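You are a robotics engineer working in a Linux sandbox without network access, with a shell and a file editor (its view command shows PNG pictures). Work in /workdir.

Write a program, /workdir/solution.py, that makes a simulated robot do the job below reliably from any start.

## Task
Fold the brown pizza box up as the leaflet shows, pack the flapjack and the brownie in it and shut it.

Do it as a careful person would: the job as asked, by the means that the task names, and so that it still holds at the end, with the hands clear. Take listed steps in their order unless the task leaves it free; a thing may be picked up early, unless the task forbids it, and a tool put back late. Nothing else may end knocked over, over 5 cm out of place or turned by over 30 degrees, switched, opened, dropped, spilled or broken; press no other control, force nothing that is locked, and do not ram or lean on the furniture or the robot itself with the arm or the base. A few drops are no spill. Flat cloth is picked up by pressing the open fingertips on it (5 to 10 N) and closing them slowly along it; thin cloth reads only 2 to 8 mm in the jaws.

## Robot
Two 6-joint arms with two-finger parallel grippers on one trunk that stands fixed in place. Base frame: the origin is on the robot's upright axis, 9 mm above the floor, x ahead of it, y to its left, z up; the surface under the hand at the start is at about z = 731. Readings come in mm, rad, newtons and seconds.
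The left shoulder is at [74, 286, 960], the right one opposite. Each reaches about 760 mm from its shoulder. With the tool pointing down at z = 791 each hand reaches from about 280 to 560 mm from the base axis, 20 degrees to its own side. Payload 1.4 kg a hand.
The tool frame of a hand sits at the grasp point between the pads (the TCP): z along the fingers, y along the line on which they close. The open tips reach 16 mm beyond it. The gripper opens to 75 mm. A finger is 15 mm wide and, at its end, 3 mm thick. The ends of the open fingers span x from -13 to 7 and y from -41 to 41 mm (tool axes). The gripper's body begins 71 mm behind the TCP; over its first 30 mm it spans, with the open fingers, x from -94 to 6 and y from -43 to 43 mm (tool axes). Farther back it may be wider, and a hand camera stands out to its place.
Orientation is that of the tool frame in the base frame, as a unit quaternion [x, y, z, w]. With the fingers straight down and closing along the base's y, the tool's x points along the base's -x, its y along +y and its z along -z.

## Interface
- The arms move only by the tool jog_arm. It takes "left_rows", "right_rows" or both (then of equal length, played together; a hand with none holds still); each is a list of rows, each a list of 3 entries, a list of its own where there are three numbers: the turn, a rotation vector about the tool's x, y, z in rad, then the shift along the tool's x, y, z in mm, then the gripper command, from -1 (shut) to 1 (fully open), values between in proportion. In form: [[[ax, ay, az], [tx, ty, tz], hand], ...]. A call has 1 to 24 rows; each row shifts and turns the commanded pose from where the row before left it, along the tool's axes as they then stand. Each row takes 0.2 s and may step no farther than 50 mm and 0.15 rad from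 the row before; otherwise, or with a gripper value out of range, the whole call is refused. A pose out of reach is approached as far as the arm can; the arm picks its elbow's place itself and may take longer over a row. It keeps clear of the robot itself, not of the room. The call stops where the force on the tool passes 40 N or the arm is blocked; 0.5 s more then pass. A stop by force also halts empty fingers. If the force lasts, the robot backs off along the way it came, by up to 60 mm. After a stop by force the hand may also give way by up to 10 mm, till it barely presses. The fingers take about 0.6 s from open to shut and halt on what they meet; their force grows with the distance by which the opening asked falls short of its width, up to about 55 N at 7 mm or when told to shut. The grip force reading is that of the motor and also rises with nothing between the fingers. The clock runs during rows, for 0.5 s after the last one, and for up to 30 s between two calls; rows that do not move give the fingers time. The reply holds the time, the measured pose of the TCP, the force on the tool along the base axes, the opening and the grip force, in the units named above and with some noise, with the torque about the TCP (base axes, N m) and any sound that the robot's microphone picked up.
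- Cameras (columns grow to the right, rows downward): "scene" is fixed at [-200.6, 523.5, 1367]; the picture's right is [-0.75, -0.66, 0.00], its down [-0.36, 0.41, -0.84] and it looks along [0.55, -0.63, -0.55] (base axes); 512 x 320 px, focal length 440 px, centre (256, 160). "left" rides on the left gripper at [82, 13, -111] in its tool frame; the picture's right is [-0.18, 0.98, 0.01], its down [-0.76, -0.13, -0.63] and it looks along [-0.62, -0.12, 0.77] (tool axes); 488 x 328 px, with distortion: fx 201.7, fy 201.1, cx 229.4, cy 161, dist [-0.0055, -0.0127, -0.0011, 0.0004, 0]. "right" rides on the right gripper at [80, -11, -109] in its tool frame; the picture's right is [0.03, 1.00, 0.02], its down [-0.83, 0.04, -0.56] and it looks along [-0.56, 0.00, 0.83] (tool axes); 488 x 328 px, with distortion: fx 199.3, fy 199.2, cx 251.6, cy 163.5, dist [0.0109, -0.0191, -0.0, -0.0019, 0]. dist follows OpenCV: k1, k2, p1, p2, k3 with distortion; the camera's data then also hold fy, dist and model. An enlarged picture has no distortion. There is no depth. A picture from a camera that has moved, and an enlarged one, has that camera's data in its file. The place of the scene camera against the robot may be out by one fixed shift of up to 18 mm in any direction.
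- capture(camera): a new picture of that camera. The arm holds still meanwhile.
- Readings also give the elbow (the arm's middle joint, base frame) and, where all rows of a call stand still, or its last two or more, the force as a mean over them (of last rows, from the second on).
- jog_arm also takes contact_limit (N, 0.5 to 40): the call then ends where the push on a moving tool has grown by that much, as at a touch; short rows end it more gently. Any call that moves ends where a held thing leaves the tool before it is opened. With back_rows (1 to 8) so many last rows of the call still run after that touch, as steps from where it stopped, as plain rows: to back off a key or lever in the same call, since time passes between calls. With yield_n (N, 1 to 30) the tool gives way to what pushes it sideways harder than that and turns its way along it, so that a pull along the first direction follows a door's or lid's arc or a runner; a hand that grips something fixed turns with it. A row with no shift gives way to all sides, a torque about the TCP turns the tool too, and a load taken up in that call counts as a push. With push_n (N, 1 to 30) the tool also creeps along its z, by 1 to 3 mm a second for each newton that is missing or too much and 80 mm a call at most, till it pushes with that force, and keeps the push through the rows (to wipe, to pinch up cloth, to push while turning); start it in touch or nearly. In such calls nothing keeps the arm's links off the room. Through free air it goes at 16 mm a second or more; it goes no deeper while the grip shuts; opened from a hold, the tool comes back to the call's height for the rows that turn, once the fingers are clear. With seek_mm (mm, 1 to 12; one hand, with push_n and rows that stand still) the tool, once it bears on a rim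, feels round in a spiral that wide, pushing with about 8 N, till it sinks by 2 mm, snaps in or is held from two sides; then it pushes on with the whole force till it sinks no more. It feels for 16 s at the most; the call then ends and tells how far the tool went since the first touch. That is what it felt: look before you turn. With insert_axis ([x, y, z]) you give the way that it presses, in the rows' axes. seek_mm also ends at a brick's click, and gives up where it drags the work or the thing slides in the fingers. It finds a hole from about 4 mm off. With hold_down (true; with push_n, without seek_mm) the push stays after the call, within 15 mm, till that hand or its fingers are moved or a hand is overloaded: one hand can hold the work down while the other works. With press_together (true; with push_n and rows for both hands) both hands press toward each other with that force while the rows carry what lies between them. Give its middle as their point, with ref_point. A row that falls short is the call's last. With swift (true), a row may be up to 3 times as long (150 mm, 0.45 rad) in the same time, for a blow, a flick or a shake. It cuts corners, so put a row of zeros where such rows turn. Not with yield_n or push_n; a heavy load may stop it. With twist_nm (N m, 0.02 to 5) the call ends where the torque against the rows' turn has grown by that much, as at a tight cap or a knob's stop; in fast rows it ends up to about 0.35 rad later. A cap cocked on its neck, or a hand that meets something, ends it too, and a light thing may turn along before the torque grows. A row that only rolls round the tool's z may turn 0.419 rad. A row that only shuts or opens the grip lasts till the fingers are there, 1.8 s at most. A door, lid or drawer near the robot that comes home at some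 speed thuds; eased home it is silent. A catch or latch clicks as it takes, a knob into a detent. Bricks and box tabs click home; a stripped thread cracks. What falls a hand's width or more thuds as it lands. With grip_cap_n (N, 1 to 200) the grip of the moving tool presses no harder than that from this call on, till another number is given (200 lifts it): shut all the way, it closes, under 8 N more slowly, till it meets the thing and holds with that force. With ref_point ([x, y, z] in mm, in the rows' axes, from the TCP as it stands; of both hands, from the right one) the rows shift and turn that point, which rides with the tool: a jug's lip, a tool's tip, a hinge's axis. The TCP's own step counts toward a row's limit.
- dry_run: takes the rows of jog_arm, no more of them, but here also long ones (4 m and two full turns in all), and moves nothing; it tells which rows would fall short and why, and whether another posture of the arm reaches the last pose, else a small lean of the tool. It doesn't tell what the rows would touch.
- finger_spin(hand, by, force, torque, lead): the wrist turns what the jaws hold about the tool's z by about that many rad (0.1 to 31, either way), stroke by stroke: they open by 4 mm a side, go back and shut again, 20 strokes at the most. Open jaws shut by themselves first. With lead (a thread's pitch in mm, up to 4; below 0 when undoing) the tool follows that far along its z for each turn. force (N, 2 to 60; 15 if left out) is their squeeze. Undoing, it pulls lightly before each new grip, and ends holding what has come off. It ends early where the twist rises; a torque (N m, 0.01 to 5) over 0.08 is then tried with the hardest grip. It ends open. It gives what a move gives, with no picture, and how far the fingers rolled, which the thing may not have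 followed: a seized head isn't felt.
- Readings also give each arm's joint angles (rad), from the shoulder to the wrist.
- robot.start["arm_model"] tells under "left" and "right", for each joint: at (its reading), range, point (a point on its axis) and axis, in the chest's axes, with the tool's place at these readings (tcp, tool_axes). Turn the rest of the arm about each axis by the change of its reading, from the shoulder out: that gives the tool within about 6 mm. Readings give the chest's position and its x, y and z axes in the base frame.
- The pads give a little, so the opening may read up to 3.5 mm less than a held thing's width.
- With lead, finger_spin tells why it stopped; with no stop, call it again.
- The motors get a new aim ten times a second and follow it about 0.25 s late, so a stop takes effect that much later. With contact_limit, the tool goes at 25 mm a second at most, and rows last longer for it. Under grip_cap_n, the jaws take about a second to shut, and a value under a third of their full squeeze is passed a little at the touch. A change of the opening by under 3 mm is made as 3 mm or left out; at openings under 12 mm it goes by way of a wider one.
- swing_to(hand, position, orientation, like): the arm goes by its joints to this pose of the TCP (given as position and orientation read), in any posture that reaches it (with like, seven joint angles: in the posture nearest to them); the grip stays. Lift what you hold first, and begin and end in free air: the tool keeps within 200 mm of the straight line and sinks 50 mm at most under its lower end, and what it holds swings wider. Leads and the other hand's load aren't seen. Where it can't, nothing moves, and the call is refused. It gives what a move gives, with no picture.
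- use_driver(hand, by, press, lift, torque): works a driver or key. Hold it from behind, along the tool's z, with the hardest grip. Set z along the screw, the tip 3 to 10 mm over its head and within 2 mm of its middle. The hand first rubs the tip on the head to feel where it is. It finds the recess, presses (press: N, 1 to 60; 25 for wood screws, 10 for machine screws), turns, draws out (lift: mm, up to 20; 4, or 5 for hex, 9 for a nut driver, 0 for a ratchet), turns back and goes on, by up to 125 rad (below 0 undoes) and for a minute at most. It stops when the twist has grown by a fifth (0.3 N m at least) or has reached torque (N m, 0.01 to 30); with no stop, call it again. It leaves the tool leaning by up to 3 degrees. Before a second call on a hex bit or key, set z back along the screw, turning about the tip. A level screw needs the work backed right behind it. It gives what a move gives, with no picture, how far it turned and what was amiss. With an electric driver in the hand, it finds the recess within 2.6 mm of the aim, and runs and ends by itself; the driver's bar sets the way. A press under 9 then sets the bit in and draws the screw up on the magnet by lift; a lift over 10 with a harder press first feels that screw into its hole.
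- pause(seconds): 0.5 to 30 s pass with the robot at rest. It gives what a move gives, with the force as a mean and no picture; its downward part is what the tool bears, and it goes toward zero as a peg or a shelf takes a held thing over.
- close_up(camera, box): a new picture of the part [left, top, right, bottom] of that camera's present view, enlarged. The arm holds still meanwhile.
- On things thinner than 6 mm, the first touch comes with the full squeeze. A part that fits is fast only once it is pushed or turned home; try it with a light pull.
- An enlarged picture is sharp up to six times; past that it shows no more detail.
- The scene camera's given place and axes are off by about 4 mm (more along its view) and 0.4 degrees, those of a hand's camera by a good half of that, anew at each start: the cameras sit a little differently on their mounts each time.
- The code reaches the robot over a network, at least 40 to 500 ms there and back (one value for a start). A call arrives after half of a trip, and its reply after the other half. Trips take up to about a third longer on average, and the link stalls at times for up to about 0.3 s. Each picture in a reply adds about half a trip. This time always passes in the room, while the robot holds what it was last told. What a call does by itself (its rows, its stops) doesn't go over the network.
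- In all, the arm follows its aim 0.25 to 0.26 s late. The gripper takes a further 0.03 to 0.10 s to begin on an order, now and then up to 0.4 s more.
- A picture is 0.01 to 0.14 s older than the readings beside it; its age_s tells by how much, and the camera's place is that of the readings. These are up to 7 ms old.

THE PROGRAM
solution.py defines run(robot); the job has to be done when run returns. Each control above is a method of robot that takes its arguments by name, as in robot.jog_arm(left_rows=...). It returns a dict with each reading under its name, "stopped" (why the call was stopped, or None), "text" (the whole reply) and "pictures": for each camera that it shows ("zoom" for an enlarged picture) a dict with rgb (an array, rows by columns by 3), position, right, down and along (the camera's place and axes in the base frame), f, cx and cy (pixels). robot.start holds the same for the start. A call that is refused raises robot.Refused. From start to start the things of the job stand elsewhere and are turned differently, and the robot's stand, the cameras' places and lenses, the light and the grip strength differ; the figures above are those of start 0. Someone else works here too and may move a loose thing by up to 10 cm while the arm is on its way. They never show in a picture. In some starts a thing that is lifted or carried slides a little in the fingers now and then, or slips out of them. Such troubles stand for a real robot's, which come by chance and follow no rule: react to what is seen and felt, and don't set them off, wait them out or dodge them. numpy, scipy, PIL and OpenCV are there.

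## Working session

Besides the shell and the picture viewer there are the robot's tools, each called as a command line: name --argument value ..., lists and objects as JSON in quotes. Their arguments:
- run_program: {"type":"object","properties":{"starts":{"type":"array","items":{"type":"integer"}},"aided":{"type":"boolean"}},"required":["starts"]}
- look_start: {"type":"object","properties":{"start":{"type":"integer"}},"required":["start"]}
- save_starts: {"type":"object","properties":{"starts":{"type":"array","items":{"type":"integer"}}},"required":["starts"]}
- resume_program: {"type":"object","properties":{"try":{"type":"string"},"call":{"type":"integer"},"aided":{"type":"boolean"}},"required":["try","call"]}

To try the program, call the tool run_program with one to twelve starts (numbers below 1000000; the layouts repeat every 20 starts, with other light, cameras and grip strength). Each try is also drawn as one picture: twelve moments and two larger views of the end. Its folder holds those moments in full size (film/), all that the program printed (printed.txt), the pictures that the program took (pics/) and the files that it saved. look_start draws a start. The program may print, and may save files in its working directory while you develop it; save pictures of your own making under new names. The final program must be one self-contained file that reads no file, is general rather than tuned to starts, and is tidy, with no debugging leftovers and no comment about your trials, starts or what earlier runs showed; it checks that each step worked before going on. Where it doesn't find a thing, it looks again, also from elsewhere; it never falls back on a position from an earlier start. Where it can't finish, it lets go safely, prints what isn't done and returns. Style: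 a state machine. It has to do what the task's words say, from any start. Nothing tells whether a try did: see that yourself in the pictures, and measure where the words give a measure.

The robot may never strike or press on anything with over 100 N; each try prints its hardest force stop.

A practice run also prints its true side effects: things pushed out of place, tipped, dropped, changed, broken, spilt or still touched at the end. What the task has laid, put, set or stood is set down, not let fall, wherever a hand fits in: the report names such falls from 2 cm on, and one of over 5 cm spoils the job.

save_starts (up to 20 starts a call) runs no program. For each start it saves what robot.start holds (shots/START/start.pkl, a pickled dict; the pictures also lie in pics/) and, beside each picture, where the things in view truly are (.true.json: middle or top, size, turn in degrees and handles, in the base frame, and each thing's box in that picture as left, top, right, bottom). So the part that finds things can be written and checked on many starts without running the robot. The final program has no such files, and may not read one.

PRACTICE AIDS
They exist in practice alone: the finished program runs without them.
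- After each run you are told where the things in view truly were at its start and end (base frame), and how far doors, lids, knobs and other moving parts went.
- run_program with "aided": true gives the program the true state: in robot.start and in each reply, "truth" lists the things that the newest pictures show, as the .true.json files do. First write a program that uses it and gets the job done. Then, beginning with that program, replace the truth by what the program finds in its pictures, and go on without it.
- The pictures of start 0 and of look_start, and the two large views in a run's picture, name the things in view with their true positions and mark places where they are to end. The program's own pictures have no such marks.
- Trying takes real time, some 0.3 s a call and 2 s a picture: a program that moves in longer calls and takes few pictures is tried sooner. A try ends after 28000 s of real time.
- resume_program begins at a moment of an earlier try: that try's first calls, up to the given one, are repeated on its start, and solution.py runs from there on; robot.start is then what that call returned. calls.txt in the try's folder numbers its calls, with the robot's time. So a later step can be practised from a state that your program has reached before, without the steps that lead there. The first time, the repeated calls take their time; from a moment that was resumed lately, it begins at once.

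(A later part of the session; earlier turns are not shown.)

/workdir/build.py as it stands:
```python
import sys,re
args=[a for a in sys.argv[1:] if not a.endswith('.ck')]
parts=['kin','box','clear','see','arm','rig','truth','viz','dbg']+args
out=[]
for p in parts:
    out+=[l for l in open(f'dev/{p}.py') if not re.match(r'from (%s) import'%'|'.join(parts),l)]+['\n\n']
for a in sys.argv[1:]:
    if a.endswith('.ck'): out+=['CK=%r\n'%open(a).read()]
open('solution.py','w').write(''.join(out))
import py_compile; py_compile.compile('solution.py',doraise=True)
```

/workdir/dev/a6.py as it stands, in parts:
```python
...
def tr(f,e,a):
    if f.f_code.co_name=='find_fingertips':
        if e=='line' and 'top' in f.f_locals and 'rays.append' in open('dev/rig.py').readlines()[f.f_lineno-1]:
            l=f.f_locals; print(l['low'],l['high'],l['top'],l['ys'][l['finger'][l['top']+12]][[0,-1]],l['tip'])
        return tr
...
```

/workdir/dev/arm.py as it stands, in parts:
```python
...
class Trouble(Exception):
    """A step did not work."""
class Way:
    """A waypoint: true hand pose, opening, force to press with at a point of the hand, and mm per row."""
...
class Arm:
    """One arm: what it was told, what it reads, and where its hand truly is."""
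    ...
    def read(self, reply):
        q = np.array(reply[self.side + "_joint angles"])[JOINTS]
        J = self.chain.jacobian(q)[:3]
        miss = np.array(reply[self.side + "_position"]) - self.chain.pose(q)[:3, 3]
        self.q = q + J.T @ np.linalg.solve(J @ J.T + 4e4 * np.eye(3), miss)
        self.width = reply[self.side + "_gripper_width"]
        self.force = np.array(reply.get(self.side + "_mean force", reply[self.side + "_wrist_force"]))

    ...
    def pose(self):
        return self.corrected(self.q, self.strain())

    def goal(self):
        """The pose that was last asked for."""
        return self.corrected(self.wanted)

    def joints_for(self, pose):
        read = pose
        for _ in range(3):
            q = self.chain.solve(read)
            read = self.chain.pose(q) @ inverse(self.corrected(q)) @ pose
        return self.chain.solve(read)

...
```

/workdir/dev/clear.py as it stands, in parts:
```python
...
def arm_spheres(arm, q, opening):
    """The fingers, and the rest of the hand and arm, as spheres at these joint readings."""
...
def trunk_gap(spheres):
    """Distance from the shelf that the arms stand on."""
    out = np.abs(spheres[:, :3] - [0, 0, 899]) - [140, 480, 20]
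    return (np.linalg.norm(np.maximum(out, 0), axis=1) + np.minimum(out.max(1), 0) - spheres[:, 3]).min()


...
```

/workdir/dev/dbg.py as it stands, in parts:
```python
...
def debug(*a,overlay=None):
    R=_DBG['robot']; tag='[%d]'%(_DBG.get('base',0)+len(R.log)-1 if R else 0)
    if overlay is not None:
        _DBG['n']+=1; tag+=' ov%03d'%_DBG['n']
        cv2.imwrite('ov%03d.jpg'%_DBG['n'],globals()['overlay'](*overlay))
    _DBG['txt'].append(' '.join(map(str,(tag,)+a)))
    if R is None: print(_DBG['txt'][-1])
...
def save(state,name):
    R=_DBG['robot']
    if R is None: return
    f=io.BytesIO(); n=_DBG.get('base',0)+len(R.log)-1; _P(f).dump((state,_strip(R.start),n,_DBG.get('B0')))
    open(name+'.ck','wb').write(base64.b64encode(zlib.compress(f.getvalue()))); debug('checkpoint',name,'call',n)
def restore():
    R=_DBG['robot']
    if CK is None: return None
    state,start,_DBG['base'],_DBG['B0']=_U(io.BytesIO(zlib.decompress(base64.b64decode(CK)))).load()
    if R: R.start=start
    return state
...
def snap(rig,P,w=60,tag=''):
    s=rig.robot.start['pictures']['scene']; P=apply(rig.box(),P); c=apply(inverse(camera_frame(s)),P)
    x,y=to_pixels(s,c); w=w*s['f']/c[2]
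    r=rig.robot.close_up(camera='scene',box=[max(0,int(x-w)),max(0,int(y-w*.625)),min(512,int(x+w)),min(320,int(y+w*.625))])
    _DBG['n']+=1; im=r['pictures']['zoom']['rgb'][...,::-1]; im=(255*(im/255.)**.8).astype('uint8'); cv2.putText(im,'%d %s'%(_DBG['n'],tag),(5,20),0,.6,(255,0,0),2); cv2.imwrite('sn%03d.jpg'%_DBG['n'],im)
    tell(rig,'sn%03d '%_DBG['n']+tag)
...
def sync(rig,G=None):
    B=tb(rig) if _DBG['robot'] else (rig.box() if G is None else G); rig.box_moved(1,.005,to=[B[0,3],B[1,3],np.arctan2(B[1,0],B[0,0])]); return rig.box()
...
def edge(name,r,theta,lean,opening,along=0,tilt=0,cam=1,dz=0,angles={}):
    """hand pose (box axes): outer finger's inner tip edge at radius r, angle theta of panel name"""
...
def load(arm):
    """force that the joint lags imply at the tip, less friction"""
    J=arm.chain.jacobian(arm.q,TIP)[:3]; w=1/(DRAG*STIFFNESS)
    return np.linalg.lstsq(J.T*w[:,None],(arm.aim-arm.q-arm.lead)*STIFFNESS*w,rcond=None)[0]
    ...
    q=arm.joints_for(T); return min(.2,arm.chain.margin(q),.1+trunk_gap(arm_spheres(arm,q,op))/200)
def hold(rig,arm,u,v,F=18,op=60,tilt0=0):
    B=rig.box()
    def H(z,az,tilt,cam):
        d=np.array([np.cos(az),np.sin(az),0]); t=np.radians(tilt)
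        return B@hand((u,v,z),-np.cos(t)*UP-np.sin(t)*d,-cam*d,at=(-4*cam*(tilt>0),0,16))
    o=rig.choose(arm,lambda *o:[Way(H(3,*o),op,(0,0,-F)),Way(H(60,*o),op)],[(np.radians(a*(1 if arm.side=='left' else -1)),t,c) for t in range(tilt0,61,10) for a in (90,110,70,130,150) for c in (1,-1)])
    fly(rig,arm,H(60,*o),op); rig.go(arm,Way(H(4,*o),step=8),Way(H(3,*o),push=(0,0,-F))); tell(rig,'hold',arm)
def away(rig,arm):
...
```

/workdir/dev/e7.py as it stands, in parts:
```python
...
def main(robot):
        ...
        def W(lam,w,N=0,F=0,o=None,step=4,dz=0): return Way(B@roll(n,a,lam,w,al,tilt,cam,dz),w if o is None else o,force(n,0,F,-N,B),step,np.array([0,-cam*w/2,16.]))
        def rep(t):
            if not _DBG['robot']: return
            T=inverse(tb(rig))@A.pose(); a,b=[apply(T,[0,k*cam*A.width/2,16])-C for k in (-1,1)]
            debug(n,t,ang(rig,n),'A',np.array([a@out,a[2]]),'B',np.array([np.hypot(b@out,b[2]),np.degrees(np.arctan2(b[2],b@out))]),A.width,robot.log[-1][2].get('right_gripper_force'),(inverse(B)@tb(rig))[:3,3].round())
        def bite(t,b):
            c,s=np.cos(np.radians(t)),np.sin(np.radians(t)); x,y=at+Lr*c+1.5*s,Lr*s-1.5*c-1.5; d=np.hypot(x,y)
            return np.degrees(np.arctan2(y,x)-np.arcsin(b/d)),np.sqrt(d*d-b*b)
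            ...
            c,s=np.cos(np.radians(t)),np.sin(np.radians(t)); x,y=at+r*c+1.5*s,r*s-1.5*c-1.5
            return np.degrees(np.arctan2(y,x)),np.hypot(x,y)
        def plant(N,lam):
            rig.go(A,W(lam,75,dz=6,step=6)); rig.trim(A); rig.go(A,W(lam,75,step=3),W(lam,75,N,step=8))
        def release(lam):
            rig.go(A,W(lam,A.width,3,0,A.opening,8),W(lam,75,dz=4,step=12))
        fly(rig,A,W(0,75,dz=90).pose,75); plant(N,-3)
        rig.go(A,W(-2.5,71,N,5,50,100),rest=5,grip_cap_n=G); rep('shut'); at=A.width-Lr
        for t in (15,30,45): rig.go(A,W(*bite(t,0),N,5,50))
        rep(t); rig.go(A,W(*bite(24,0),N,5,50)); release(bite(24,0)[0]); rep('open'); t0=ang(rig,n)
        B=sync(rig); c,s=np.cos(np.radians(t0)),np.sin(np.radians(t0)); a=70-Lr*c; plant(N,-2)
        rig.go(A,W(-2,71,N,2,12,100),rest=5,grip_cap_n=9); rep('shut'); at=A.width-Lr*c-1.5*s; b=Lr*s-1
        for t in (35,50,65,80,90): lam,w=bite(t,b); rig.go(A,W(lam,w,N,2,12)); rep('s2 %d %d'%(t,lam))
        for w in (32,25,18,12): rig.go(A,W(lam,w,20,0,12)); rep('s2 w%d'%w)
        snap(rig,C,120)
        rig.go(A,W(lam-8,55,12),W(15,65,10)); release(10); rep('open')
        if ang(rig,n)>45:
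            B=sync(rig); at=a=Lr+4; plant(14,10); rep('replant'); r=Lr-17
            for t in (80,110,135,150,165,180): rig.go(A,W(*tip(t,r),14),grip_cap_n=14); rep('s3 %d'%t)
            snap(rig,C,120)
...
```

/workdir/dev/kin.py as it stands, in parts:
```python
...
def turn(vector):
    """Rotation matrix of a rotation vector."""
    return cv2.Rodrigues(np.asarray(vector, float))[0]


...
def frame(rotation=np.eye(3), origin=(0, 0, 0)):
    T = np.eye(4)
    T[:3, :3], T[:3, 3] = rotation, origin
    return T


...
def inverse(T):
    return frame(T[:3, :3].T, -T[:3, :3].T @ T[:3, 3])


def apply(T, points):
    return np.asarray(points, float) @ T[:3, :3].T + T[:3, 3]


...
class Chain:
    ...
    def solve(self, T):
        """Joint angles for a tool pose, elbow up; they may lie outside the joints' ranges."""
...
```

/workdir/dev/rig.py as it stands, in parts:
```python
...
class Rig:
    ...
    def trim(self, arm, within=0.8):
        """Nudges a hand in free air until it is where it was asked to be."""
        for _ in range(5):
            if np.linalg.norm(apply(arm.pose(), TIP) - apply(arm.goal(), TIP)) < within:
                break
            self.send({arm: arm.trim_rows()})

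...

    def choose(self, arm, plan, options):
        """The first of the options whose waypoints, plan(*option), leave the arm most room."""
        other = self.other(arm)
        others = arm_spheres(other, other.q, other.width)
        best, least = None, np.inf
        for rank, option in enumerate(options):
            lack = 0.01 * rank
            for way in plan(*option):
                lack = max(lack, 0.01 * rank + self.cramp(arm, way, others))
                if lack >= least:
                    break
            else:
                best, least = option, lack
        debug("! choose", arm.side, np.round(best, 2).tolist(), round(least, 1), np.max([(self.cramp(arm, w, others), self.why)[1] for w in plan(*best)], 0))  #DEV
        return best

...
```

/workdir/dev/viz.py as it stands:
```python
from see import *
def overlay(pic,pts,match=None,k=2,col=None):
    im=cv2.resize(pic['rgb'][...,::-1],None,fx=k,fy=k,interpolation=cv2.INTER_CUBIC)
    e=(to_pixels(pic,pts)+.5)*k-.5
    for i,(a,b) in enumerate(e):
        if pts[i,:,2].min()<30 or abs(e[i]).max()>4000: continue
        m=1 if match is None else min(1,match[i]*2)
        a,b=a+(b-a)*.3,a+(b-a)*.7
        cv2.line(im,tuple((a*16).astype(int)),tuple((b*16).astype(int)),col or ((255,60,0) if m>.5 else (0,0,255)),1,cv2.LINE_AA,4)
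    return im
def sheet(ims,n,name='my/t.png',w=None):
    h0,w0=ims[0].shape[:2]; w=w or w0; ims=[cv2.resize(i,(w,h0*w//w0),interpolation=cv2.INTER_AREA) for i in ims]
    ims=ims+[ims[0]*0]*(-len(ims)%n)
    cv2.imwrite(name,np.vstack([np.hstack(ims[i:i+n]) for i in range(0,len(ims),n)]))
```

resume_program --try "022_start9" --call 41 --aided true

```text
start 9: the program ran to its end; ended at 110 s after 11 calls; force stops 0; side effects: bake box is still touched; picture: runs/023_start9/film.png
truly, at the start (base frame, mm): brown pizza box middle [367.0, -165.0, 742.0], turned 173.0 degrees; flapjack middle [423.0, 169.0, 761.0], turned 75.0 degrees; brown pizza box inside top [367.0, -167.0, 744.0], turned 173.0 degrees; brownie middle [338.0, 215.0, 761.0], turned -106.0 degrees; brown pizza box right side middle [257.0, -151.0, 742.0], turned to 0.0 degrees (shut 90.0, open 0.0); brown pizza box right front ear middle [272.0, -35.0, 742.0], turned to -0.0 degrees (shut 90.0, open 0.0); brown pizza box front wall middle [382.0, -50.0, 742.0], turned to -0.0 degrees (shut 90.0, open 0.0); brown pizza box right back ear middle [243.0, -265.0, 742.0], turned to 0.0 degrees (shut 90.0, open 0.0); brown pizza box back wall middle [353.0, -280.0, 742.0], turned to -0.0 degrees (shut 90.0, open 0.0); brown pizza box wall top middle [385.0, -23.0, 742.0], turned to -0.0 degrees (shut 90.0, open 0.0); brown pizza box inner wall middle [388.0, 4.0, 742.0], turned to 0.0 degrees (shut 90.0, open 0.0); brown pizza box left side middle [477.0, -179.0, 742.0], turned to 0.0 degrees (shut 90.0, open 0.0); brown pizza box left front ear middle [492.0, -62.0, 742.0], turned to -0.0 degrees (shut 90.0, open 0.0); brown pizza box left back ear middle [462.0,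 -293.0, 742.0], turned to 0.0 degrees (shut 90.0, open 0.0); brown pizza box right lid wing middle [239.0, -380.0, 742.0], turned to 0.0 degrees (shut 90.0, open 0.0); brown pizza box lid middle [339.0, -389.0, 742.0], turned to 0.0 degrees (shut 90.0, open 0.0)
truly, at the end (base frame, mm): brown pizza box middle [367.0, -164.0, 742.0], turned 173.0 degrees; flapjack middle [423.0, 169.0, 761.0], turned 75.0 degrees; brown pizza box inside top [366.0, -166.0, 744.0], turned 173.0 degrees; brownie middle [338.0, 215.0, 761.0], turned -106.0 degrees; brown pizza box left side middle [475.0, -178.0, 750.0], turned to 17.9 degrees (shut 90.0, open 0.0); brown pizza box left back ear middle [461.0, -293.0, 750.0], turned to 0.0 degrees (shut 90.0, open 0.0); brown pizza box left front ear middle [490.0, -62.0, 750.0], turned to 0.0 degrees (shut 90.0, open 0.0); brown pizza box back wall middle [352.0, -279.0, 742.0], turned to 0.0 degrees (shut 90.0, open 0.0); brown pizza box front wall middle [381.0, -50.0, 743.0], turned to 0.2 degrees (shut 90.0, open 0.0); brown pizza box wall top middle [385.0, -22.0, 743.0], turned to -0.0 degrees (shut 90.0, open 0.0); brown pizza box inner wall middle [388.0, 4.0, 743.0], turned to -0.0 degrees (shut 90.0, open 0.0); brown pizza box right side middle [257.0, -151.0, 743.0], turned to 0.0 degrees (shut 90.0, open 0.0); yellow t-shirt middle [621.0, -60.0, 773.0], its own corners (two of the hem, then the upper outer ends) [[542.0, -67.0, 742.0], [613.0, -56.0, 742.0], [673.0, -156.0, 742.0], [563.0, 15.0, 742.0]], the middle of its top edge [705.0, -79.0, 746.0], 21% lying open; brown pizza box right back ear middle [243.0, -265.0, 743.0], turned to 0.1 degrees (shut 90.0, open 0.0); brown pizza box right front ear middle [272.0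, -34.0, 743.0], turned to 0.2 degrees (shut 90.0, open 0.0); brown pizza box left lid wing middle [438.0, -405.0, 743.0], turned to 0.0 degrees (shut 90.0, open 0.0)
truly, parts that move: brown pizza box right side turns from 90 (shut) to 0 (open) degrees: 0 at the start, 0 to 0 on the way, 0 at the end; brown pizza box right front ear turns from 90 (shut) to 0 (open) degrees: -0 at the start, -0 to 0.2 on the way, 0.2 at the end; brown pizza box front wall turns from 90 (shut) to 0 (open) degrees: -0 at the start, -0 to 0.2 on the way, 0.2 at the end; brown pizza box right back ear turns from 90 (shut) to 0 (open) degrees: 0 at the start, 0 to 0.1 on the way, 0.1 at the end; brown pizza box back wall turns from 90 (shut) to 0 (open) degrees: -0 at the start, -0 to -0 on the way, 0 at the end; brown pizza box wall top turns from 90 (shut) to 0 (open) degrees: -0 at the start, -0 to -0 on the way, -0 at the end; brown pizza box inner wall turns from 90 (shut) to 0 (open) degrees: 0 at the start, 0 to 0 on the way, -0 at the end; brown pizza box left side turns from 90 (shut) to 0 (open) degrees: 0 at the start, 0 to 45.5 on the way, 17.9 at the end
[446.8, -180.0, 769.4] [0.4, -0.1, 0.6] 0.0 None
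[446.8, -180.0, 769.4] [0.3, 0.3, 0.4] 0.1 None
[446.9, -180.3, 769.3] [-0.3, -0.6, 1.0] 0.1 None
[446.8, -180.0, 769.1] [0.2, -0.5, 3.4] 0.1 None
[445.9, -180.1, 767.2] [0.8, -0.7, 5.2] 0.1 None
[445.8, -180.0, 766.8] [-1.8, -0.6, 8.2] 0.0 None
[445.7, -179.8, 766.7] [-1.9, -0.8, 9.9] 0.1 None
[445.4, -179.8, 766.3] [-3.4, -0.2, 11.9] 0.0 None
[445.4, -180.0, 765.9] [-3.2, -0.5, 15.1] 0.1 None
[445.5, -180.3, 765.6] [-5.8, 0.4, 17.2] 0.0 None
[446.1, -180.4, 765.6] [-6.9, -1.4, 18.7] 0.0 None
```

```bash
cd /workdir && cat > solution.py <<'E'
def run(robot):
    for i in range(14):
        r=robot.jog_arm(right_rows=[[[0,0,0],[0,0,0]] if i<6 else [[-.012,.004,0],[1.5,4,.5]]]*1 and [([[0,0,0],[0,0,0]] if i<6 else [[-.012,.004,0],[1.5,4,.5]])+[1/3]])
        print(r['right_position'],r['right_wrist_force'],r['right_gripper_force'],r['stopped'])
        if r['right_wrist_force'][2]<5: break
E
```

```text
(no output)
```

resume_program --try "021_start9" --call 41

```text
start 9: the program ran to its end; ended at 112 s after 14 calls; force stops 0; side effects: bake box is still touched; bake box left side is still touched; picture: runs/024_start9/film.png
truly, at the start (base frame, mm): brown pizza box middle [367.0, -165.0, 742.0], turned 173.0 degrees; flapjack middle [423.0, 169.0, 761.0], turned 75.0 degrees; brown pizza box inside top [367.0, -167.0, 744.0], turned 173.0 degrees; brownie middle [338.0, 215.0, 761.0], turned -106.0 degrees; brown pizza box right side middle [257.0, -151.0, 742.0], turned to 0.0 degrees (shut 90.0, open 0.0); brown pizza box right front ear middle [272.0, -35.0, 742.0], turned to -0.0 degrees (shut 90.0, open 0.0); brown pizza box front wall middle [382.0, -50.0, 742.0], turned to -0.0 degrees (shut 90.0, open 0.0); brown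 pizza box right back ear middle [243.0, -265.0, 742.0], turned to 0.0 degrees (shut 90.0, open 0.0); brown pizza box back wall middle [353.0, -280.0, 742.0], turned to -0.0 degrees (shut 90.0, open 0.0); brown pizza box wall top middle [385.0, -23.0, 742.0], turned to -0.0 degrees (shut 90.0, open 0.0); brown pizza box inner wall middle [388.0, 4.0, 742.0], turned to 0.0 degrees (shut 90.0, open 0.0); brown pizza box left side middle [477.0, -179.0, 742.0], turned to 0.0 degrees (shut 90.0, open 0.0); brown pizza box left front ear middle [492.0, -62.0, 742.0], turned to -0.0 degrees (shut 90.0, open 0.0); brown pizza box left back ear middle [462.0, -293.0, 742.0], turned to 0.0 degrees (shut 90.0, open 0.0); brown pizza box right lid wing middle [239.0, -380.0, 742.0], turned to 0.0 degrees (shut 90.0, open 0.0); brown pizza box lid middle [339.0, -389.0, 742.0], turned to 0.0 degrees (shut 90.0, open 0.0)
truly, at the end (base frame, mm): brown pizza box middle [365.0, -164.0, 742.0], turned 173.0 degrees; flapjack middle [423.0, 169.0, 761.0], turned 75.0 degrees; brown pizza box inside top [365.0, -166.0, 744.0], turned 173.0 degrees; brownie middle [338.0, 215.0, 761.0], turned -106.0 degrees; brown pizza box left side middle [468.0, -177.0, 759.0], turned to 44.4 degrees (shut 90.0, open 0.0); brown pizza box left back ear middle [453.0, -292.0, 759.0], turned to 0.0 degrees (shut 90.0, open 0.0); brown pizza box left front ear middle [483.0, -61.0, 759.0], turned to 0.0 degrees (shut 90.0, open 0.0); brown pizza box back wall middle [350.0, -279.0, 743.0], turned to 0.0 degrees (shut 90.0, open 0.0); brown pizza box front wall middle [380.0, -49.0, 743.0], turned to 0.1 degrees (shut 90.0, open 0.0); brown pizza box wall top middle [383.0, -22.0, 743.0], turned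 to -0.0 degrees (shut 90.0, open 0.0); brown pizza box inner wall middle [387.0, 5.0, 743.0], turned to -0.0 degrees (shut 90.0, open 0.0); brown pizza box right side middle [255.0, -149.0, 743.0], turned to 0.1 degrees (shut 90.0, open 0.0); yellow t-shirt middle [621.0, -60.0, 773.0], its own corners (two of the hem, then the upper outer ends) [[542.0, -67.0, 742.0], [613.0, -56.0, 742.0], [673.0, -156.0, 742.0], [563.0, 15.0, 742.0]], the middle of its top edge [705.0, -79.0, 746.0], 21% lying open; brown pizza box right back ear middle [240.0, -264.0, 743.0], turned to 0.0 degrees (shut 90.0, open 0.0); brown pizza box left lid wing middle [435.0, -404.0, 743.0], turned to 0.0 degrees (shut 90.0, open 0.0); brown pizza box right front ear middle [271.0, -33.0, 743.0], turned to 0.0 degrees (shut 90.0, open 0.0)
truly, parts that move: brown pizza box right side turns from 90 (shut) to 0 (open) degrees: 0 at the start, 0 to 0.1 on the way, 0.1 at the end; brown pizza box right front ear turns from 90 (shut) to 0 (open) degrees: -0 at the start, -0 to -0 on the way, 0 at the end; brown pizza box front wall turns from 90 (shut) to 0 (open) degrees: -0 at the start, -0 to 0.1 on the way, 0.1 at the end; brown pizza box right back ear turns from 90 (shut) to 0 (open) degrees: 0 at the start, 0 to 0 on the way, 0 at the end; brown pizza box back wall turns from 90 (shut) to 0 (open) degrees: -0 at the start, -0 to -0 on the way, 0 at the end; brown pizza box wall top turns from 90 (shut) to 0 (open) degrees: -0 at the start, -0 to -0 on the way, -0 at the end; brown pizza box inner wall turns from 90 (shut) to 0 (open) degrees: 0 at the start, 0 to 0 on the way, -0 at the end; brown pizza box left side turns from 90 (shut) to 0 (open) degrees: 0 at the start, 0 to 45.5 on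 the way, 44.4 at the end
[440.2, -184.0, 765.2] [9.0, -2.1, 22.1] 9.4 None
[440.2, -184.0, 765.2] [8.3, -1.2, 20.8] 9.5 None
[440.1, -184.0, 765.2] [8.4, -1.0, 21.8] 9.0 None
[440.1, -184.0, 765.2] [8.9, -0.9, 21.5] 9.3 None
[440.0, -183.9, 765.2] [8.2, -1.1, 21.6] 9.6 None
[440.0, -183.9, 765.2] [8.7, -2.0, 21.2] 8.9 None
[439.9, -184.1, 765.2] [10.2, -0.9, 21.0] 8.6 None
[439.6, -184.2, 765.1] [8.7, -1.8, 21.4] 8.0 None
[439.9, -184.2, 764.9] [9.8, -1.7, 20.9] 9.5 None
[439.6, -184.2, 764.8] [11.5, -0.9, 21.1] 9.4 None
[439.4, -184.3, 764.8] [10.6, -1.8, 21.1] 8.7 None
[439.2, -184.3, 764.7] [10.4, -1.9, 20.7] 9.5 None
[439.1, -184.3, 764.9] [12.6, -2.0, 21.7] 8.7 None
[437.5, -183.6, 764.3] [12.4, -2.7, 21.9] 10.3 None
```

```bash
cd /workdir && cat > dev/a8.py <<'E'
import pickle,sys; sys.path.insert(0,'dev')
from arm import *
from clear import *
np.set_printoptions(precision=2,suppress=True,linewidth=200)
def meas(p,s): return frame(Rotation.from_quat(p[s+'_orientation']).as_matrix(),p[s+'_position'])
L0=pickle.load(open('runs/019_start9/log.pkl','rb')); S=L0[0][2]; A=Arm('right',S); C=A.chain; A.errors*=0
print(C.limits.T)
for r,ii in (('020',(43,44,83)),('021',(41,42,70)),('022',(40,41)),('024',(49,52,55))):
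    L=L0[:30]+pickle.load(open(f'runs/{r if r!="024" else "021"}_start9/log.pkl','rb'))[1:]
    if r=='024': L=L[:42]+[('',{'right_rows':[[[-.012*(i>5),.004*(i>5),0],np.array([1.5,4,.5])*(i>5),0]]},L[41][2]) for i in range(14)]
    T=meas(L[0][2],'right')
    for i,(n,k,p) in enumerate(L):
        for a,t,g in k.get('right_rows',[]): T=T@frame(turn(a),t)
        if i in ii:
            q=C.solve(T); print(r,i,T[:3,3].round(),q,round(trunk_gap(arm_spheres(A,q,60))))
    if r=='022': print(L[41][2]['text']); print({k:v for k,v in L[41][2].items() if k not in L[40][2]})
D=pickle.load(open('runs/017_start9/dry.pkl','rb'))
print(set(d[2].split('short by')[-1][7:150] for d in D[:12]))
E
python3 dev/a8.py | grep -v '^left_\|^chest'
```

```text
[[-2.58 -1.54  0.03 -1.54  0.03 -2.06]
 [ 3.02  2.06  3.05  1.54  3.11  2.06]]
020 43 [ 330. -203.  704.] [ 0.51  0.71  2.16  0.27  1.67 -0.81] 143
020 44 [ 315. -212.  696.] [ 0.57  0.68  2.34  0.04  1.76 -0.81] 106
020 83 [ 266. -370.  714.] [-0.56  0.51  2.55  0.08  1.51  1.19] 75
021 41 [ 329. -204.  704.] [ 0.51  0.7   2.18  0.26  1.67 -0.81] 141
021 42 [ 363. -193.  700.] [ 0.43  0.86  1.85  0.56  1.54 -0.88] 181
021 70 [ 283. -381.  717.] [-0.53  0.55  2.41  0.24  1.56  1.21] 109
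022 40 [ 351. -195.  708.] [ 0.46  0.77  1.98  0.45  1.59 -0.84] 170
022 41 [ 327. -205.  703.] [ 0.52  0.7   2.19  0.24  1.68 -0.81] 138
time_s: 96.3
right_position: [440.1, -182.9, 765.2]
right_orientation: [-0.603, 0.762, -0.169, 0.167]
right_wrist_force: [9.9, -1.0, 21.3]
right_torque: [0.09, 0.39, 0.27]
right_gripper_width: 62.2
right_gripper_force: 8.3
right_joint angles: [0.494, 0.595, 0.0, 2.101, 0.044, 1.84, -0.899]
right_elbow: [208.1, -220.0, 1179.0]
right joints allow a turn about the tool's z of: [2.967, -1.222]
{}
024 49 [ 320. -205.  703.] [ 0.52  0.7   2.19  0.27  1.66 -0.8 ] 139
024 52 [ 307. -207.  701.] [ 0.53  0.71  2.2   0.29  1.64 -0.79] 135
024 55 [ 295. -208.  700.] [ 0.53  0.71  2.22  0.31  1.63 -0.78] 131
{'m and 0.0 rad; no clear posture reaches the last pose from here)', 'm and 0.0 rad; no clear posture reaches the last pose from here; it does with the tool turned by [0.087, 0.244, 0.017] rad about the base axes)', ' and 0.0 rad; no clear posture reaches the last pose from here)', ' and 0.0 rad; no clear posture reaches the last pose from here; it does with the tool turned by [-0.349, 0.384, 0.087] rad about the base axes)'}
```

```bash
cd /workdir && python3 - <<'E'
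s=open('dev/e7.py').read()
i=s.index("        for t in (15,30,45)"); j=s.index("        B=sync(rig); c,s=")
s=s[:i]+'''        lam,w=bite(43,0); rig.go(A,*[W(*bite(t,0),N,5,50) for t in (15,30,43)],W(lam-4,w,4,0,50,9),W(lam-6,75,dz=4,step=5)); rep('open'); t0=ang(rig,n)
        if not _DBG['robot']: t0=20
        if t0<14: raise Trouble('x')
'''+s[j:]
s=s.replace("at=A.width-Lr*c-1.5*s;","at=max(A.width,62)-Lr*c-1.5*s;")
s=s.replace("        B=sync(rig); c,s=","        if n=='side+': save(rig,'s1')\n        B=sync(rig); c,s=")
open('dev/e7.py','w').write(s)
E
python3 build.py e7 runs/019_start9/cal.ck && python3 mock.py 9
```

```text
[0] ! choose right [-1, 0] 0.0 [ -48.1 -106.  -317.7   -0.7]
[0] ! choose right [1, 0] 0.0 [ -44.7  -73.2 -565.    -0.7]
9 ok 72.2 s
```

resume_program --try "019_start9" --call 29 --aided true

```text
start 9: the program ran to its end; ended at 202 s after 63 calls; force stops 0; side effects: none; picture: runs/025_start9/film.png
truly, at the start (base frame, mm): brown pizza box middle [367.0, -165.0, 742.0], turned 173.0 degrees; flapjack middle [423.0, 169.0, 761.0], turned 75.0 degrees; brown pizza box inside top [367.0, -167.0, 744.0], turned 173.0 degrees; brownie middle [338.0, 215.0, 761.0], turned -106.0 degrees; brown pizza box right side middle [257.0, -151.0, 742.0], turned to 0.0 degrees (shut 90.0, open 0.0); brown pizza box right front ear middle [272.0, -35.0, 742.0], turned to -0.0 degrees (shut 90.0, open 0.0); brown pizza box front wall middle [382.0, -50.0, 742.0], turned to -0.0 degrees (shut 90.0, open 0.0); brown pizza box right back ear middle [243.0, -265.0, 742.0], turned to 0.0 degrees (shut 90.0, open 0.0); brown pizza box back wall middle [353.0, -280.0, 742.0], turned to -0.0 degrees (shut 90.0, open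 0.0); brown pizza box wall top middle [385.0, -23.0, 742.0], turned to -0.0 degrees (shut 90.0, open 0.0); brown pizza box inner wall middle [388.0, 4.0, 742.0], turned to 0.0 degrees (shut 90.0, open 0.0); brown pizza box left side middle [477.0, -179.0, 742.0], turned to 0.0 degrees (shut 90.0, open 0.0); brown pizza box left front ear middle [492.0, -62.0, 742.0], turned to -0.0 degrees (shut 90.0, open 0.0); brown pizza box left back ear middle [462.0, -293.0, 742.0], turned to 0.0 degrees (shut 90.0, open 0.0); brown pizza box right lid wing middle [239.0, -380.0, 742.0], turned to 0.0 degrees (shut 90.0, open 0.0); brown pizza box lid middle [339.0, -389.0, 742.0], turned to 0.0 degrees (shut 90.0, open 0.0)
truly, at the end (base frame, mm): brown pizza box middle [342.0, -158.0, 743.0], turned 170.0 degrees; brown pizza box inside top [342.0, -160.0, 744.0], turned 170.0 degrees; brownie middle [338.0, 215.0, 761.0], turned -106.0 degrees; brown pizza box left lid wing middle [400.0, -401.0, 752.0], turned to 31.6 degrees (shut 90.0, open 0.0); brown pizza box lid middle [304.0, -381.0, 742.0], turned to 0.0 degrees (shut 90.0, open 0.0); brown pizza box left back ear middle [426.0, -290.0, 758.0], turned to 0.0 degrees (shut 90.0, open 0.0); brown pizza box lid flap middle [286.0, -486.0, 743.0], turned to 0.1 degrees (shut 90.0, open 0.0); brown pizza box back wall middle [322.0, -272.0, 743.0], turned to -0.0 degrees (shut 90.0, open 0.0); brown pizza box right lid wing middle [204.0, -367.0, 743.0], turned to 0.1 degrees (shut 90.0, open 0.0); brown pizza box left side middle [446.0, -176.0, 758.0], turned to 39.0 degrees (shut 90.0, open 0.0); brown pizza box right back ear middle [214.0, -253.0, 743.0], turned to 0.1 degrees (shut 90.0, open 0.0); box leaflet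 middle [683.0, -459.0, 874.0], turned -87.0 degrees; tray bake board middle [384.0, 174.0, 746.0], turned -115.0 degrees; brown pizza box right side middle [233.0, -140.0, 743.0], turned to 0.0 degrees (shut 90.0, open 0.0); brown pizza box left front ear middle [465.0, -60.0, 758.0], turned to 0.0 degrees (shut 90.0, open 0.0); brown pizza box front wall middle [361.0, -44.0, 743.0], turned to 0.1 degrees (shut 90.0, open 0.0)
truly, parts that move: brown pizza box right side turns from 90 (shut) to 0 (open) degrees: 0 at the start, 0 to 0 on the way, 0 at the end; brown pizza box right front ear turns from 90 (shut) to 0 (open) degrees: -0 at the start, -0 to 0.1 on the way, 0.1 at the end; brown pizza box front wall turns from 90 (shut) to 0 (open) degrees: -0 at the start, -0 to 0.2 on the way, 0.1 at the end; brown pizza box right back ear turns from 90 (shut) to 0 (open) degrees: 0 at the start, 0 to 0.1 on the way, 0.1 at the end; brown pizza box back wall turns from 90 (shut) to 0 (open) degrees: -0 at the start, -0.1 to 0.1 on the way, -0 at the end; brown pizza box wall top turns from 90 (shut) to 0 (open) degrees: -0 at the start, -0 to -0 on the way, -0 at the end; brown pizza box inner wall turns from 90 (shut) to 0 (open) degrees: 0 at the start, 0 to 0 on the way, -0 at the end; brown pizza box left side turns from 90 (shut) to 0 (open) degrees: 0 at the start, 0 to 72.5 on the way, 39 at the end
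```

```bash
cd /workdir && grep -v ' look \|choose\|lens' $(ls -d runs/*|tail -1)/debug.txt | tr -s ' '
```

```text
[38] side+ shut 0.4 A [-24. -1.4] B [44.3 -5.8] 68.2 15.0 [ 1. -0. 1.]
[39] side+ open 16.2 A [-20.8 3.3] B [58.1 33.2] 75.0 0.1 [-3. 0. 1.]
[39] checkpoint s1 call 39
[47] side+ shut 16.4 A [-24.5 -0.6] B [44. -4.4] 68.4 11.2 [0. 0. 1.]
[48] side+ s2 35 11 36.5 A [-23.4 -0.9] B [39. 16.1] 62.0 10.1 [-0. 0. 1.]
[49] side+ s2 50 21 48.7 A [-21. -1.4] B [36.2 30.6] 55.8 7.5 [-3. -0. 1.]
[50] side+ s2 65 31 58.4 A [-17.4 -1.9] B [35.2 42.3] 50.4 7.4 [-4. -0. 1.]
[51] side+ s2 80 42 63.5 A [-10.2 -4.7] B [34. 46.] 44.6 5.9 [-11. -1. 1.]
[52] side+ s2 90 49 68.7 A [-7. -4.2] B [34.7 52.2] 42.4 10.7 [-14. -1. 1.]
[53] side+ s2 w32 70.5 A [-5.2 -1.4] B [38.1 55. ] 42.4 10.0 [-14. -1. 1.]
[54] side+ s2 w25 71.2 A [-5.4 -1.5] B [38. 56.] 42.4 10.5 [-14. -1. 1.]
[55] side+ s2 w18 71.9 A [-5.6 -1.8] B [37.7 56.6] 42.4 10.3 [-14. -1. 1.]
[56] side+ s2 w12 72.4 A [-5.9 -1.8] B [37.5 57.5] 42.4 10.3 [-14. -1. 1.]
[57] sn001 box [-17.2 -0.9 0.6] 1.4 tilt 0 {'side+': 72}
[59] side+ open 39.0 A [-8. 4.] B [67.8 14.4] 74.8 0.1 [-15. -0. 1.]
[60] side+ free 39.0 A [-11.3 59.3] B [95.1 48.9] 74.8 0.1 [-15. -0. 1.]
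[70] wing+ shut 0.2 A [-31. 0.1] B [36. -4.6] 67.0 14.2 [1. 0. 1.]
[71] wing+ open 16.3 A [-26.7 5. ] B [52.5 31. ] 75.0 0.1 [-0. -1. 1.]
[78] wing+ shut 16.4 A [-33.2 0.3] B [35.7 -4. ] 68.8 10.9 [0. 0. 1.]
[79] wing+ s2 35 8 36.4 A [-34.1 0.2] B [31.5 17.3] 64.8 8.0 [0. 0. 1.]
[80] wing+ s2 50 16 50.6 A [-33.5 -0.2] B [27.5 35.1] 58.2 9.0 [0. 0. 1.]
[81] wing+ s2 65 24 61.8 A [-30.8 -0.8] B [26.2 49.9] 52.0 6.0 [-0. 0. 1.]
[82] wing+ s2 80 32 68.4 A [-23.4 -0.8] B [26.2 57.9] 43.8 1.3 [-2. 1. 1.]
[83] wing+ s2 90 38 60.0 A [-10.4 -4.8] B [23.6 41.3] 34.8 10.2 [-7. 4. 1.]
[84] wing+ s2 w32 61.9 A [-8.3 -2.7] B [26.7 44.8] 34.8 10.0 [-7. 4. 1.]
[85] wing+ s2 w25 62.5 A [-8.7 -2.8] B [26.4 45.8] 34.8 9.6 [-7. 4. 1.]
[86] wing+ s2 w18 63.3 A [-8.6 -3. ] B [26.4 46.5] 34.8 9.9 [-7. 4. 1.]
[87] wing+ s2 w12 64.0 A [-8.7 -2.8] B [26.6 47.6] 34.8 10.1 [-7. 4. 1.]
[88] sn002 box [-25.7 3.7 0.7] -2.6 tilt 0 {'wing+': 64, 'side+': 39}
[90] wing+ open 31.6 A [-10.2 5. ] B [65.6 16. ] 74.6 0.2 [-8. 4. 1.]
[91] wing+ free 31.6 A [-11.1 61.5] B [96.7 49.8] 74.6 0.1 [-8. 4. 1.]
[92] sn003 box [-26.1 3.5 0.6] -2.7 tilt 0 {'wing+': 32, 'side+': 39}
```

```bash
cd /workdir && cat > dev/e8.py <<'E'
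LEN={'side':48,'wing':39.5,'flap':39.6}
def main(robot):
    rig=restore(); L,R=rig.arms; A=R; n='side+'; al=-20; cam,tilt=-1,0
    B=sync(rig); Lr=LEN[n[:4]]; out=np.array([*PANELS[n][2],0.]); C=np.array([*PANELS[n][1],1.5])
    def rep(t):
        if not _DBG['robot']: return
        T=inverse(tb(rig))@A.pose(); b=apply(T,[0,cam*A.width/2,16])-C
        debug(n,t,ang(rig,n),'B',np.array([b@out,b[2]]),'F',B[:3,:3].T@A.force,(inverse(B)@tb(rig))[:3,3].round(),[ang(rig,k) for k in ('front ear+','back ear+')])
    def X(x,z,F=(0,0),o=60,step=4): return Way(B@edge(n,x,0,-3,o,al,tilt,cam,z-1.5),o,B[:3,:3]@(F[0]*out+F[1]*UP),step,np.array([0,cam*o/2,16]))
    P=lambda r,t,b=0:(r*np.cos(np.radians(t))+1.5*np.sin(np.radians(t)),1.5+r*np.sin(np.radians(t))-1.5*np.cos(np.radians(t))-b)
    rig.go(A,X(Lr+6,25,o=70))
    hold(rig,L,-35,25,20)
    rig.go(A,X(Lr+5,4)); rig.trim(A); rig.go(A,X(Lr-1,2)); rep('at')
    for t in (30,45,70,90): rig.go(A,X(*P(Lr,t,12+t/18),(-3,0))); rep(t)
    r=Lr-17
    for t in (110,130,145,160,170,180): rig.go(A,X(*P(r,t))); rep(t)
    for F in (5,10,15): rig.go(A,X(*P(r,180),(0,-F))); rep('F%d'%F)
    snap(rig,C,150)
    rig.go(A,*[X(*P(r,t)) for t in (180,160,135,110,85,60)]); rep('back')
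    rig.go(A,X(20,80)); rep('free'); save(rig,'s2')
E
python3 build.py e8 runs/025_start9/s1.ck && python3 mock.py 9
```

```text
[0] ! choose left [1.92, 40.0, -1.0] 0.4 [-105.6  -88.9   -4.3   -4.2]
close: hands 7 trunk 115 margin 0.76 ['for t in (30,45,70,90): rig.go(A,X(*P(Lr']
close: hands -8 trunk 115 margin 0.79 ['for t in (30,45,70,90): rig.go(A,X(*P(Lr']
close: hands -13 trunk 115 margin 0.88 ['for t in (110,130,145,160,170,180): rig.']
close: hands -14 trunk 115 margin 0.92 ['for t in (110,130,145,160,170,180): rig.']
close: hands -16 trunk 115 margin 0.95 ['for t in (110,130,145,160,170,180): rig.']
close: hands -19 trunk 115 margin 0.98 ['for t in (110,130,145,160,170,180): rig.']
close: hands -23 trunk 115 margin 1.00 ['for t in (110,130,145,160,170,180): rig.']
close: hands -26 trunk 115 margin 1.02 ['for t in (110,130,145,160,170,180): rig.']
close: hands -26 trunk 115 margin 1.01 ['for F in (5,10,15): rig.go(A,X(*P(r,180)']
close: hands -26 trunk 115 margin 1.01 ['for F in (5,10,15): rig.go(A,X(*P(r,180)']
close: hands -26 trunk 115 margin 1.01 ['for F in (5,10,15): rig.go(A,X(*P(r,180)']
close: hands 6 trunk 115 margin 0.82 ['rig.go(A,*[X(*P(r,t)) for t in (180,160,']
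9 ok 30.200000000000003 s
```

```bash
cd /workdir && sed -i 's/hold(rig,L,-35,25,20)/hold(rig,L,-45,65,20,tilt0=30)/; s/al=-20/al=-45/' dev/e8.py && python3 build.py e8 runs/025_start9/s1.ck && python3 mock.py 9
```

```text
[0] ! choose left [1.57, 30.0, -1.0] 0.0 [ -89.2 -112.1  -14.3   -4.4]
close: hands 3 trunk 141 margin 0.82 ['for t in (30,45,70,90): rig.go(A,X(*P(Lr']
close: hands -7 trunk 141 margin 0.91 ['for t in (110,130,145,160,170,180): rig.']
close: hands -12 trunk 141 margin 0.95 ['for t in (110,130,145,160,170,180): rig.']
close: hands -16 trunk 141 margin 0.98 ['for t in (110,130,145,160,170,180): rig.']
close: hands -13 trunk 141 margin 1.01 ['for t in (110,130,145,160,170,180): rig.']
close: hands -11 trunk 141 margin 1.03 ['for t in (110,130,145,160,170,180): rig.']
close: hands -10 trunk 141 margin 1.03 ['for t in (110,130,145,160,170,180): rig.']
close: hands -10 trunk 141 margin 1.02 ['for F in (5,10,15): rig.go(A,X(*P(r,180)']
close: hands -10 trunk 141 margin 1.01 ['for F in (5,10,15): rig.go(A,X(*P(r,180)']
close: hands -10 trunk 141 margin 1.00 ['for F in (5,10,15): rig.go(A,X(*P(r,180)']
9 ok 31.400000000000002 s
```

```bash
cd /workdir && python3 - <<'E'
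s=open('dev/rig.py').read()
s=s.replace('''    def choose(self, arm, plan, options):
        """The first of the options whose waypoints, plan(*option), leave the arm most room."""
        other = self.other(arm)
        others = arm_spheres(other, other.q, other.width)
''','''    def swept(self, arm, ways):
        return np.vstack([arm_spheres(arm, arm.joints_for(way.pose), way.opening or arm.opening) for way in ways])

    def choose(self, arm, plan, options, others_ways=()):
        """The first of the options whose waypoints, plan(*option), leave the arm most room."""
        other = self.other(arm)
        others = self.swept(other, [Way(other.goal()), *others_ways])
''')
open('dev/rig.py','w').write(s)
s=open('dev/dbg.py').read()
s=s.replace("def hold(rig,arm,u,v,F=18,op=60,tilt0=0):","def hold(rig,arm,u,v,F=18,op=60,tilt0=0,ways=()):").replace("for c in (1,-1)])\n    fly","for c in (1,-1)],ways)\n    fly").replace("(90,110,70,130,150)","(90,110,70,130,50,150)")
open('dev/dbg.py','w').write(s)
E
sed -i 's/hold(rig,L,-45,65,20,tilt0=30)/hold(rig,L,-45,65,20,ways=[X(-30,5),X(0,30)])/' dev/e8.py && python3 build.py e8 runs/025_start9/s1.ck && python3 mock.py 9
```

```text
[0] ! choose left [2.27, 40.0, -1.0] 2.5 [-92.1 -63.9   2.   -4.2]
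close: hands 12 trunk 90 margin 0.95 ['for t in (110,130,145,160,170,180): rig.']
9 ok 30.8 s
```

resume_program --try "025_start9" --call 39 --aided true

```text
start 9: the program ran to its end; ended at 152 s after 27 calls; force stops 0; side effects: bake box is still touched; picture: runs/026_start9/film.png
truly, at the start (base frame, mm): brown pizza box middle [367.0, -165.0, 742.0], turned 173.0 degrees; flapjack middle [423.0, 169.0, 761.0], turned 75.0 degrees; brown pizza box inside top [367.0, -167.0, 744.0], turned 173.0 degrees; brownie middle [338.0, 215.0, 761.0], turned -106.0 degrees; brown pizza box right side middle [257.0, -151.0, 742.0], turned to 0.0 degrees (shut 90.0, open 0.0); brown pizza box right front ear middle [272.0, -35.0, 742.0], turned to -0.0 degrees (shut 90.0, open 0.0); brown pizza box front wall middle [382.0, -50.0, 742.0], turned to -0.0 degrees (shut 90.0, open 0.0); brown pizza box right back ear middle [243.0, -265.0, 742.0], turned to 0.0 degrees (shut 90.0, open 0.0); brown pizza box back wall middle [353.0, -280.0, 742.0], turned to -0.0 degrees (shut 90.0, open 0.0); brown pizza box wall top middle [385.0, -23.0, 742.0], turned to -0.0 degrees (shut 90.0, open 0.0); brown pizza box inner wall middle [388.0, 4.0, 742.0], turned to 0.0 degrees (shut 90.0, open 0.0); brown pizza box left side middle [477.0, -179.0, 742.0], turned to 0.0 degrees (shut 90.0, open 0.0); brown pizza box left front ear middle [492.0, -62.0, 742.0], turned to -0.0 degrees (shut 90.0, open 0.0); brown pizza box left back ear middle [462.0, -293.0, 742.0], turned to 0.0 degrees (shut 90.0, open 0.0); brown pizza box right lid wing middle [239.0, -380.0, 742.0], turned to 0.0 degrees (shut 90.0, open 0.0); brown pizza box lid middle [339.0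, -389.0, 742.0], turned to 0.0 degrees (shut 90.0, open 0.0)
truly, at the end (base frame, mm): brown pizza box middle [363.0, -165.0, 742.0], turned 173.0 degrees; brown pizza box inside top [363.0, -167.0, 744.0], turned 173.0 degrees; brown pizza box front wall middle [378.0, -50.0, 743.0], turned to 0.1 degrees (shut 90.0, open 0.0); brown pizza box right front ear middle [269.0, -34.0, 743.0], turned to 0.1 degrees (shut 90.0, open 0.0); brown pizza box wall top middle [382.0, -23.0, 743.0], turned to -0.0 degrees (shut 90.0, open 0.0); brown pizza box left side middle [468.0, -178.0, 757.0], turned to 37.7 degrees (shut 90.0, open 0.0); brown pizza box right side middle [253.0, -151.0, 742.0], turned to 0.0 degrees (shut 90.0, open 0.0); brown pizza box left back ear middle [453.0, -293.0, 757.0], turned to 0.0 degrees (shut 90.0, open 0.0); brown pizza box inner wall middle [385.0, 4.0, 743.0], turned to -0.0 degrees (shut 90.0, open 0.0); brown pizza box back wall middle [348.0, -280.0, 743.0], turned to 0.0 degrees (shut 90.0, open 0.0); brown pizza box left front ear middle [483.0, -62.0, 757.0], turned to 0.0 degrees (shut 90.0, open 0.0); brown pizza box right back ear middle [239.0, -265.0, 743.0], turned to 0.0 degrees (shut 90.0, open 0.0); brown pizza box left lid wing middle [434.0, -405.0, 743.0], turned to 0.0 degrees (shut 90.0, open 0.0); brown pizza box lid middle [334.0, -389.0, 743.0], turned to -0.0 degrees (shut 90.0, open 0.0); yellow t-shirt middle [621.0, -60.0, 773.0], its own corners (two of the hem, then the upper outer ends) [[542.0, -67.0, 742.0], [613.0, -56.0, 742.0], [673.0, -156.0, 742.0], [563.0, 15.0, 742.0]], the middle of its top edge [705.0, -79.0, 746.0], 21% lying open; tray bake board middle [384.0, 174.0, 746.0], turned -115.0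 degrees
truly, parts that move: brown pizza box right side turns from 90 (shut) to 0 (open) degrees: 0 at the start, 0 to 0 on the way, 0 at the end; brown pizza box right front ear turns from 90 (shut) to 0 (open) degrees: -0 at the start, -0 to 0.1 on the way, 0.1 at the end; brown pizza box front wall turns from 90 (shut) to 0 (open) degrees: -0 at the start, -0 to 0.1 on the way, 0.1 at the end; brown pizza box right back ear turns from 90 (shut) to 0 (open) degrees: 0 at the start, 0 to 0 on the way, 0 at the end; brown pizza box back wall turns from 90 (shut) to 0 (open) degrees: -0 at the start, -0 to -0 on the way, 0 at the end; brown pizza box wall top turns from 90 (shut) to 0 (open) degrees: -0 at the start, -0 to -0 on the way, -0 at the end; brown pizza box inner wall turns from 90 (shut) to 0 (open) degrees: 0 at the start, 0 to 0 on the way, -0 at the end; brown pizza box left side turns from 90 (shut) to 0 (open) degrees: 0 at the start, 0 to 68.7 on the way, 37.7 at the end
```

```bash
cd /workdir && grep -v ' look \|choose\|lens' $(ls -d runs/*|tail -1)/debug.txt | tr -s ' '
```

```text
[42] hold box [-3.2 0.3 0.5] 0.3 tilt 0 {'side+': 16} tip [-51.5 72.8 -4. ] err [-8.4 10.2 -9.6] F [-1.4 1.4 25.1] lag [ 6. 129. 76. 227. 1. 13.] w 60.0
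[49] side+ at 16.2 B [53. 6.4] F [8. 3. 1.4] [ 0. -0. 0.] [0.0, 0.0]
[50] side+ 30 17.7 B [44.8 7. ] F [11.4 2.8 -2.7] [ 0. -0. 0.] [0.0, 0.0]
[51] side+ 45 29.0 B [41. 15.6] F [12. 1.6 -2.6] [-0. -0. 1.] [0.0, 0.0]
[52] side+ 70 45.7 B [32.5 26.6] F [12.7 1.3 -3.3] [-0. -1. 1.] [0.0, 0.0]
[53] side+ 90 63.2 B [21.1 35.3] F [12.3 0.7 -1.2] [-1. -1. 0.] [0.0, 0.0]
[54] side+ 110 64.1 B [20.9 35.4] F [ 9.9 0.9 -2.5] [-1. -1. 1.] [0.0, 0.0]
[55] side+ 130 68.2 B [17.4 37. ] F [10.5 -0.5 -1.3] [-1. -1. 0.] [0.0, 0.0]
[56] side+ 145 68.7 B [17.2 37. ] F [11.3 -0.3 0.5] [-1. -1. 0.] [0.0, 0.0]
[57] side+ 160 65.8 B [19. 35.4] F [ 5. -3.7 7.4] [-1. -1. 0.] [0.0, 0.0]
[58] side+ 170 61.7 B [21.9 33.7] F [ 5.3 -2.5 7. ] [-1. -1. 0.] [0.0, 0.0]
[59] side+ 180 55.4 B [26.5 30.6] F [ 5.8 -4.4 7.5] [-1. -1. 0.] [0.0, 0.0]
[60] side+ F5 51.4 B [28.3 28.1] F [ 5.6 -3.9 9.2] [-1. -1. 0.] [0.0, 0.0]
[61] side+ F10 43.9 B [32.5 23.4] F [ 8. -4.6 9.8] [-1. -1. 0.] [0.0, 0.0]
[62] side+ F15 37.8 B [34.1 18.6] F [ 7.9 -6.6 9.9] [-1. -1. 0.] [0.0, 0.0]
[63] sn001 box [-4. -0.5 0.4] -0.2 tilt 0 {'side+': 38}
[65] side+ back 52.8 B [29.1 30.2] F [-5.9 -1.8 1.5] [-1. -1. 1.] [0.0, 0.0]
[66] side+ free 37.7 B [20.5 74.1] F [-0.5 0.7 -4. ] [-1. -1. 1.] [0.0, 0.0]
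[66] checkpoint s2 call 66
```

View /workdir/runs/026_start9/sn001.jpg

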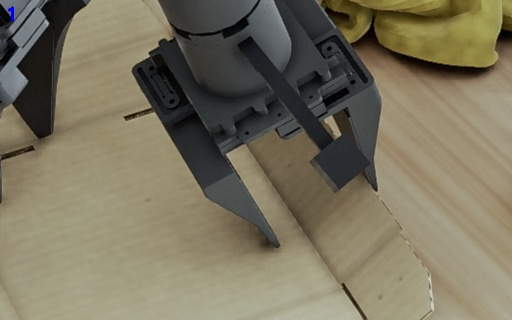

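```bash
cd /workdir && ls runs/026_start9/film | tail -4
```

```text
08_123s.png
09_138s.png
10_146s.png
11_152s.png
```

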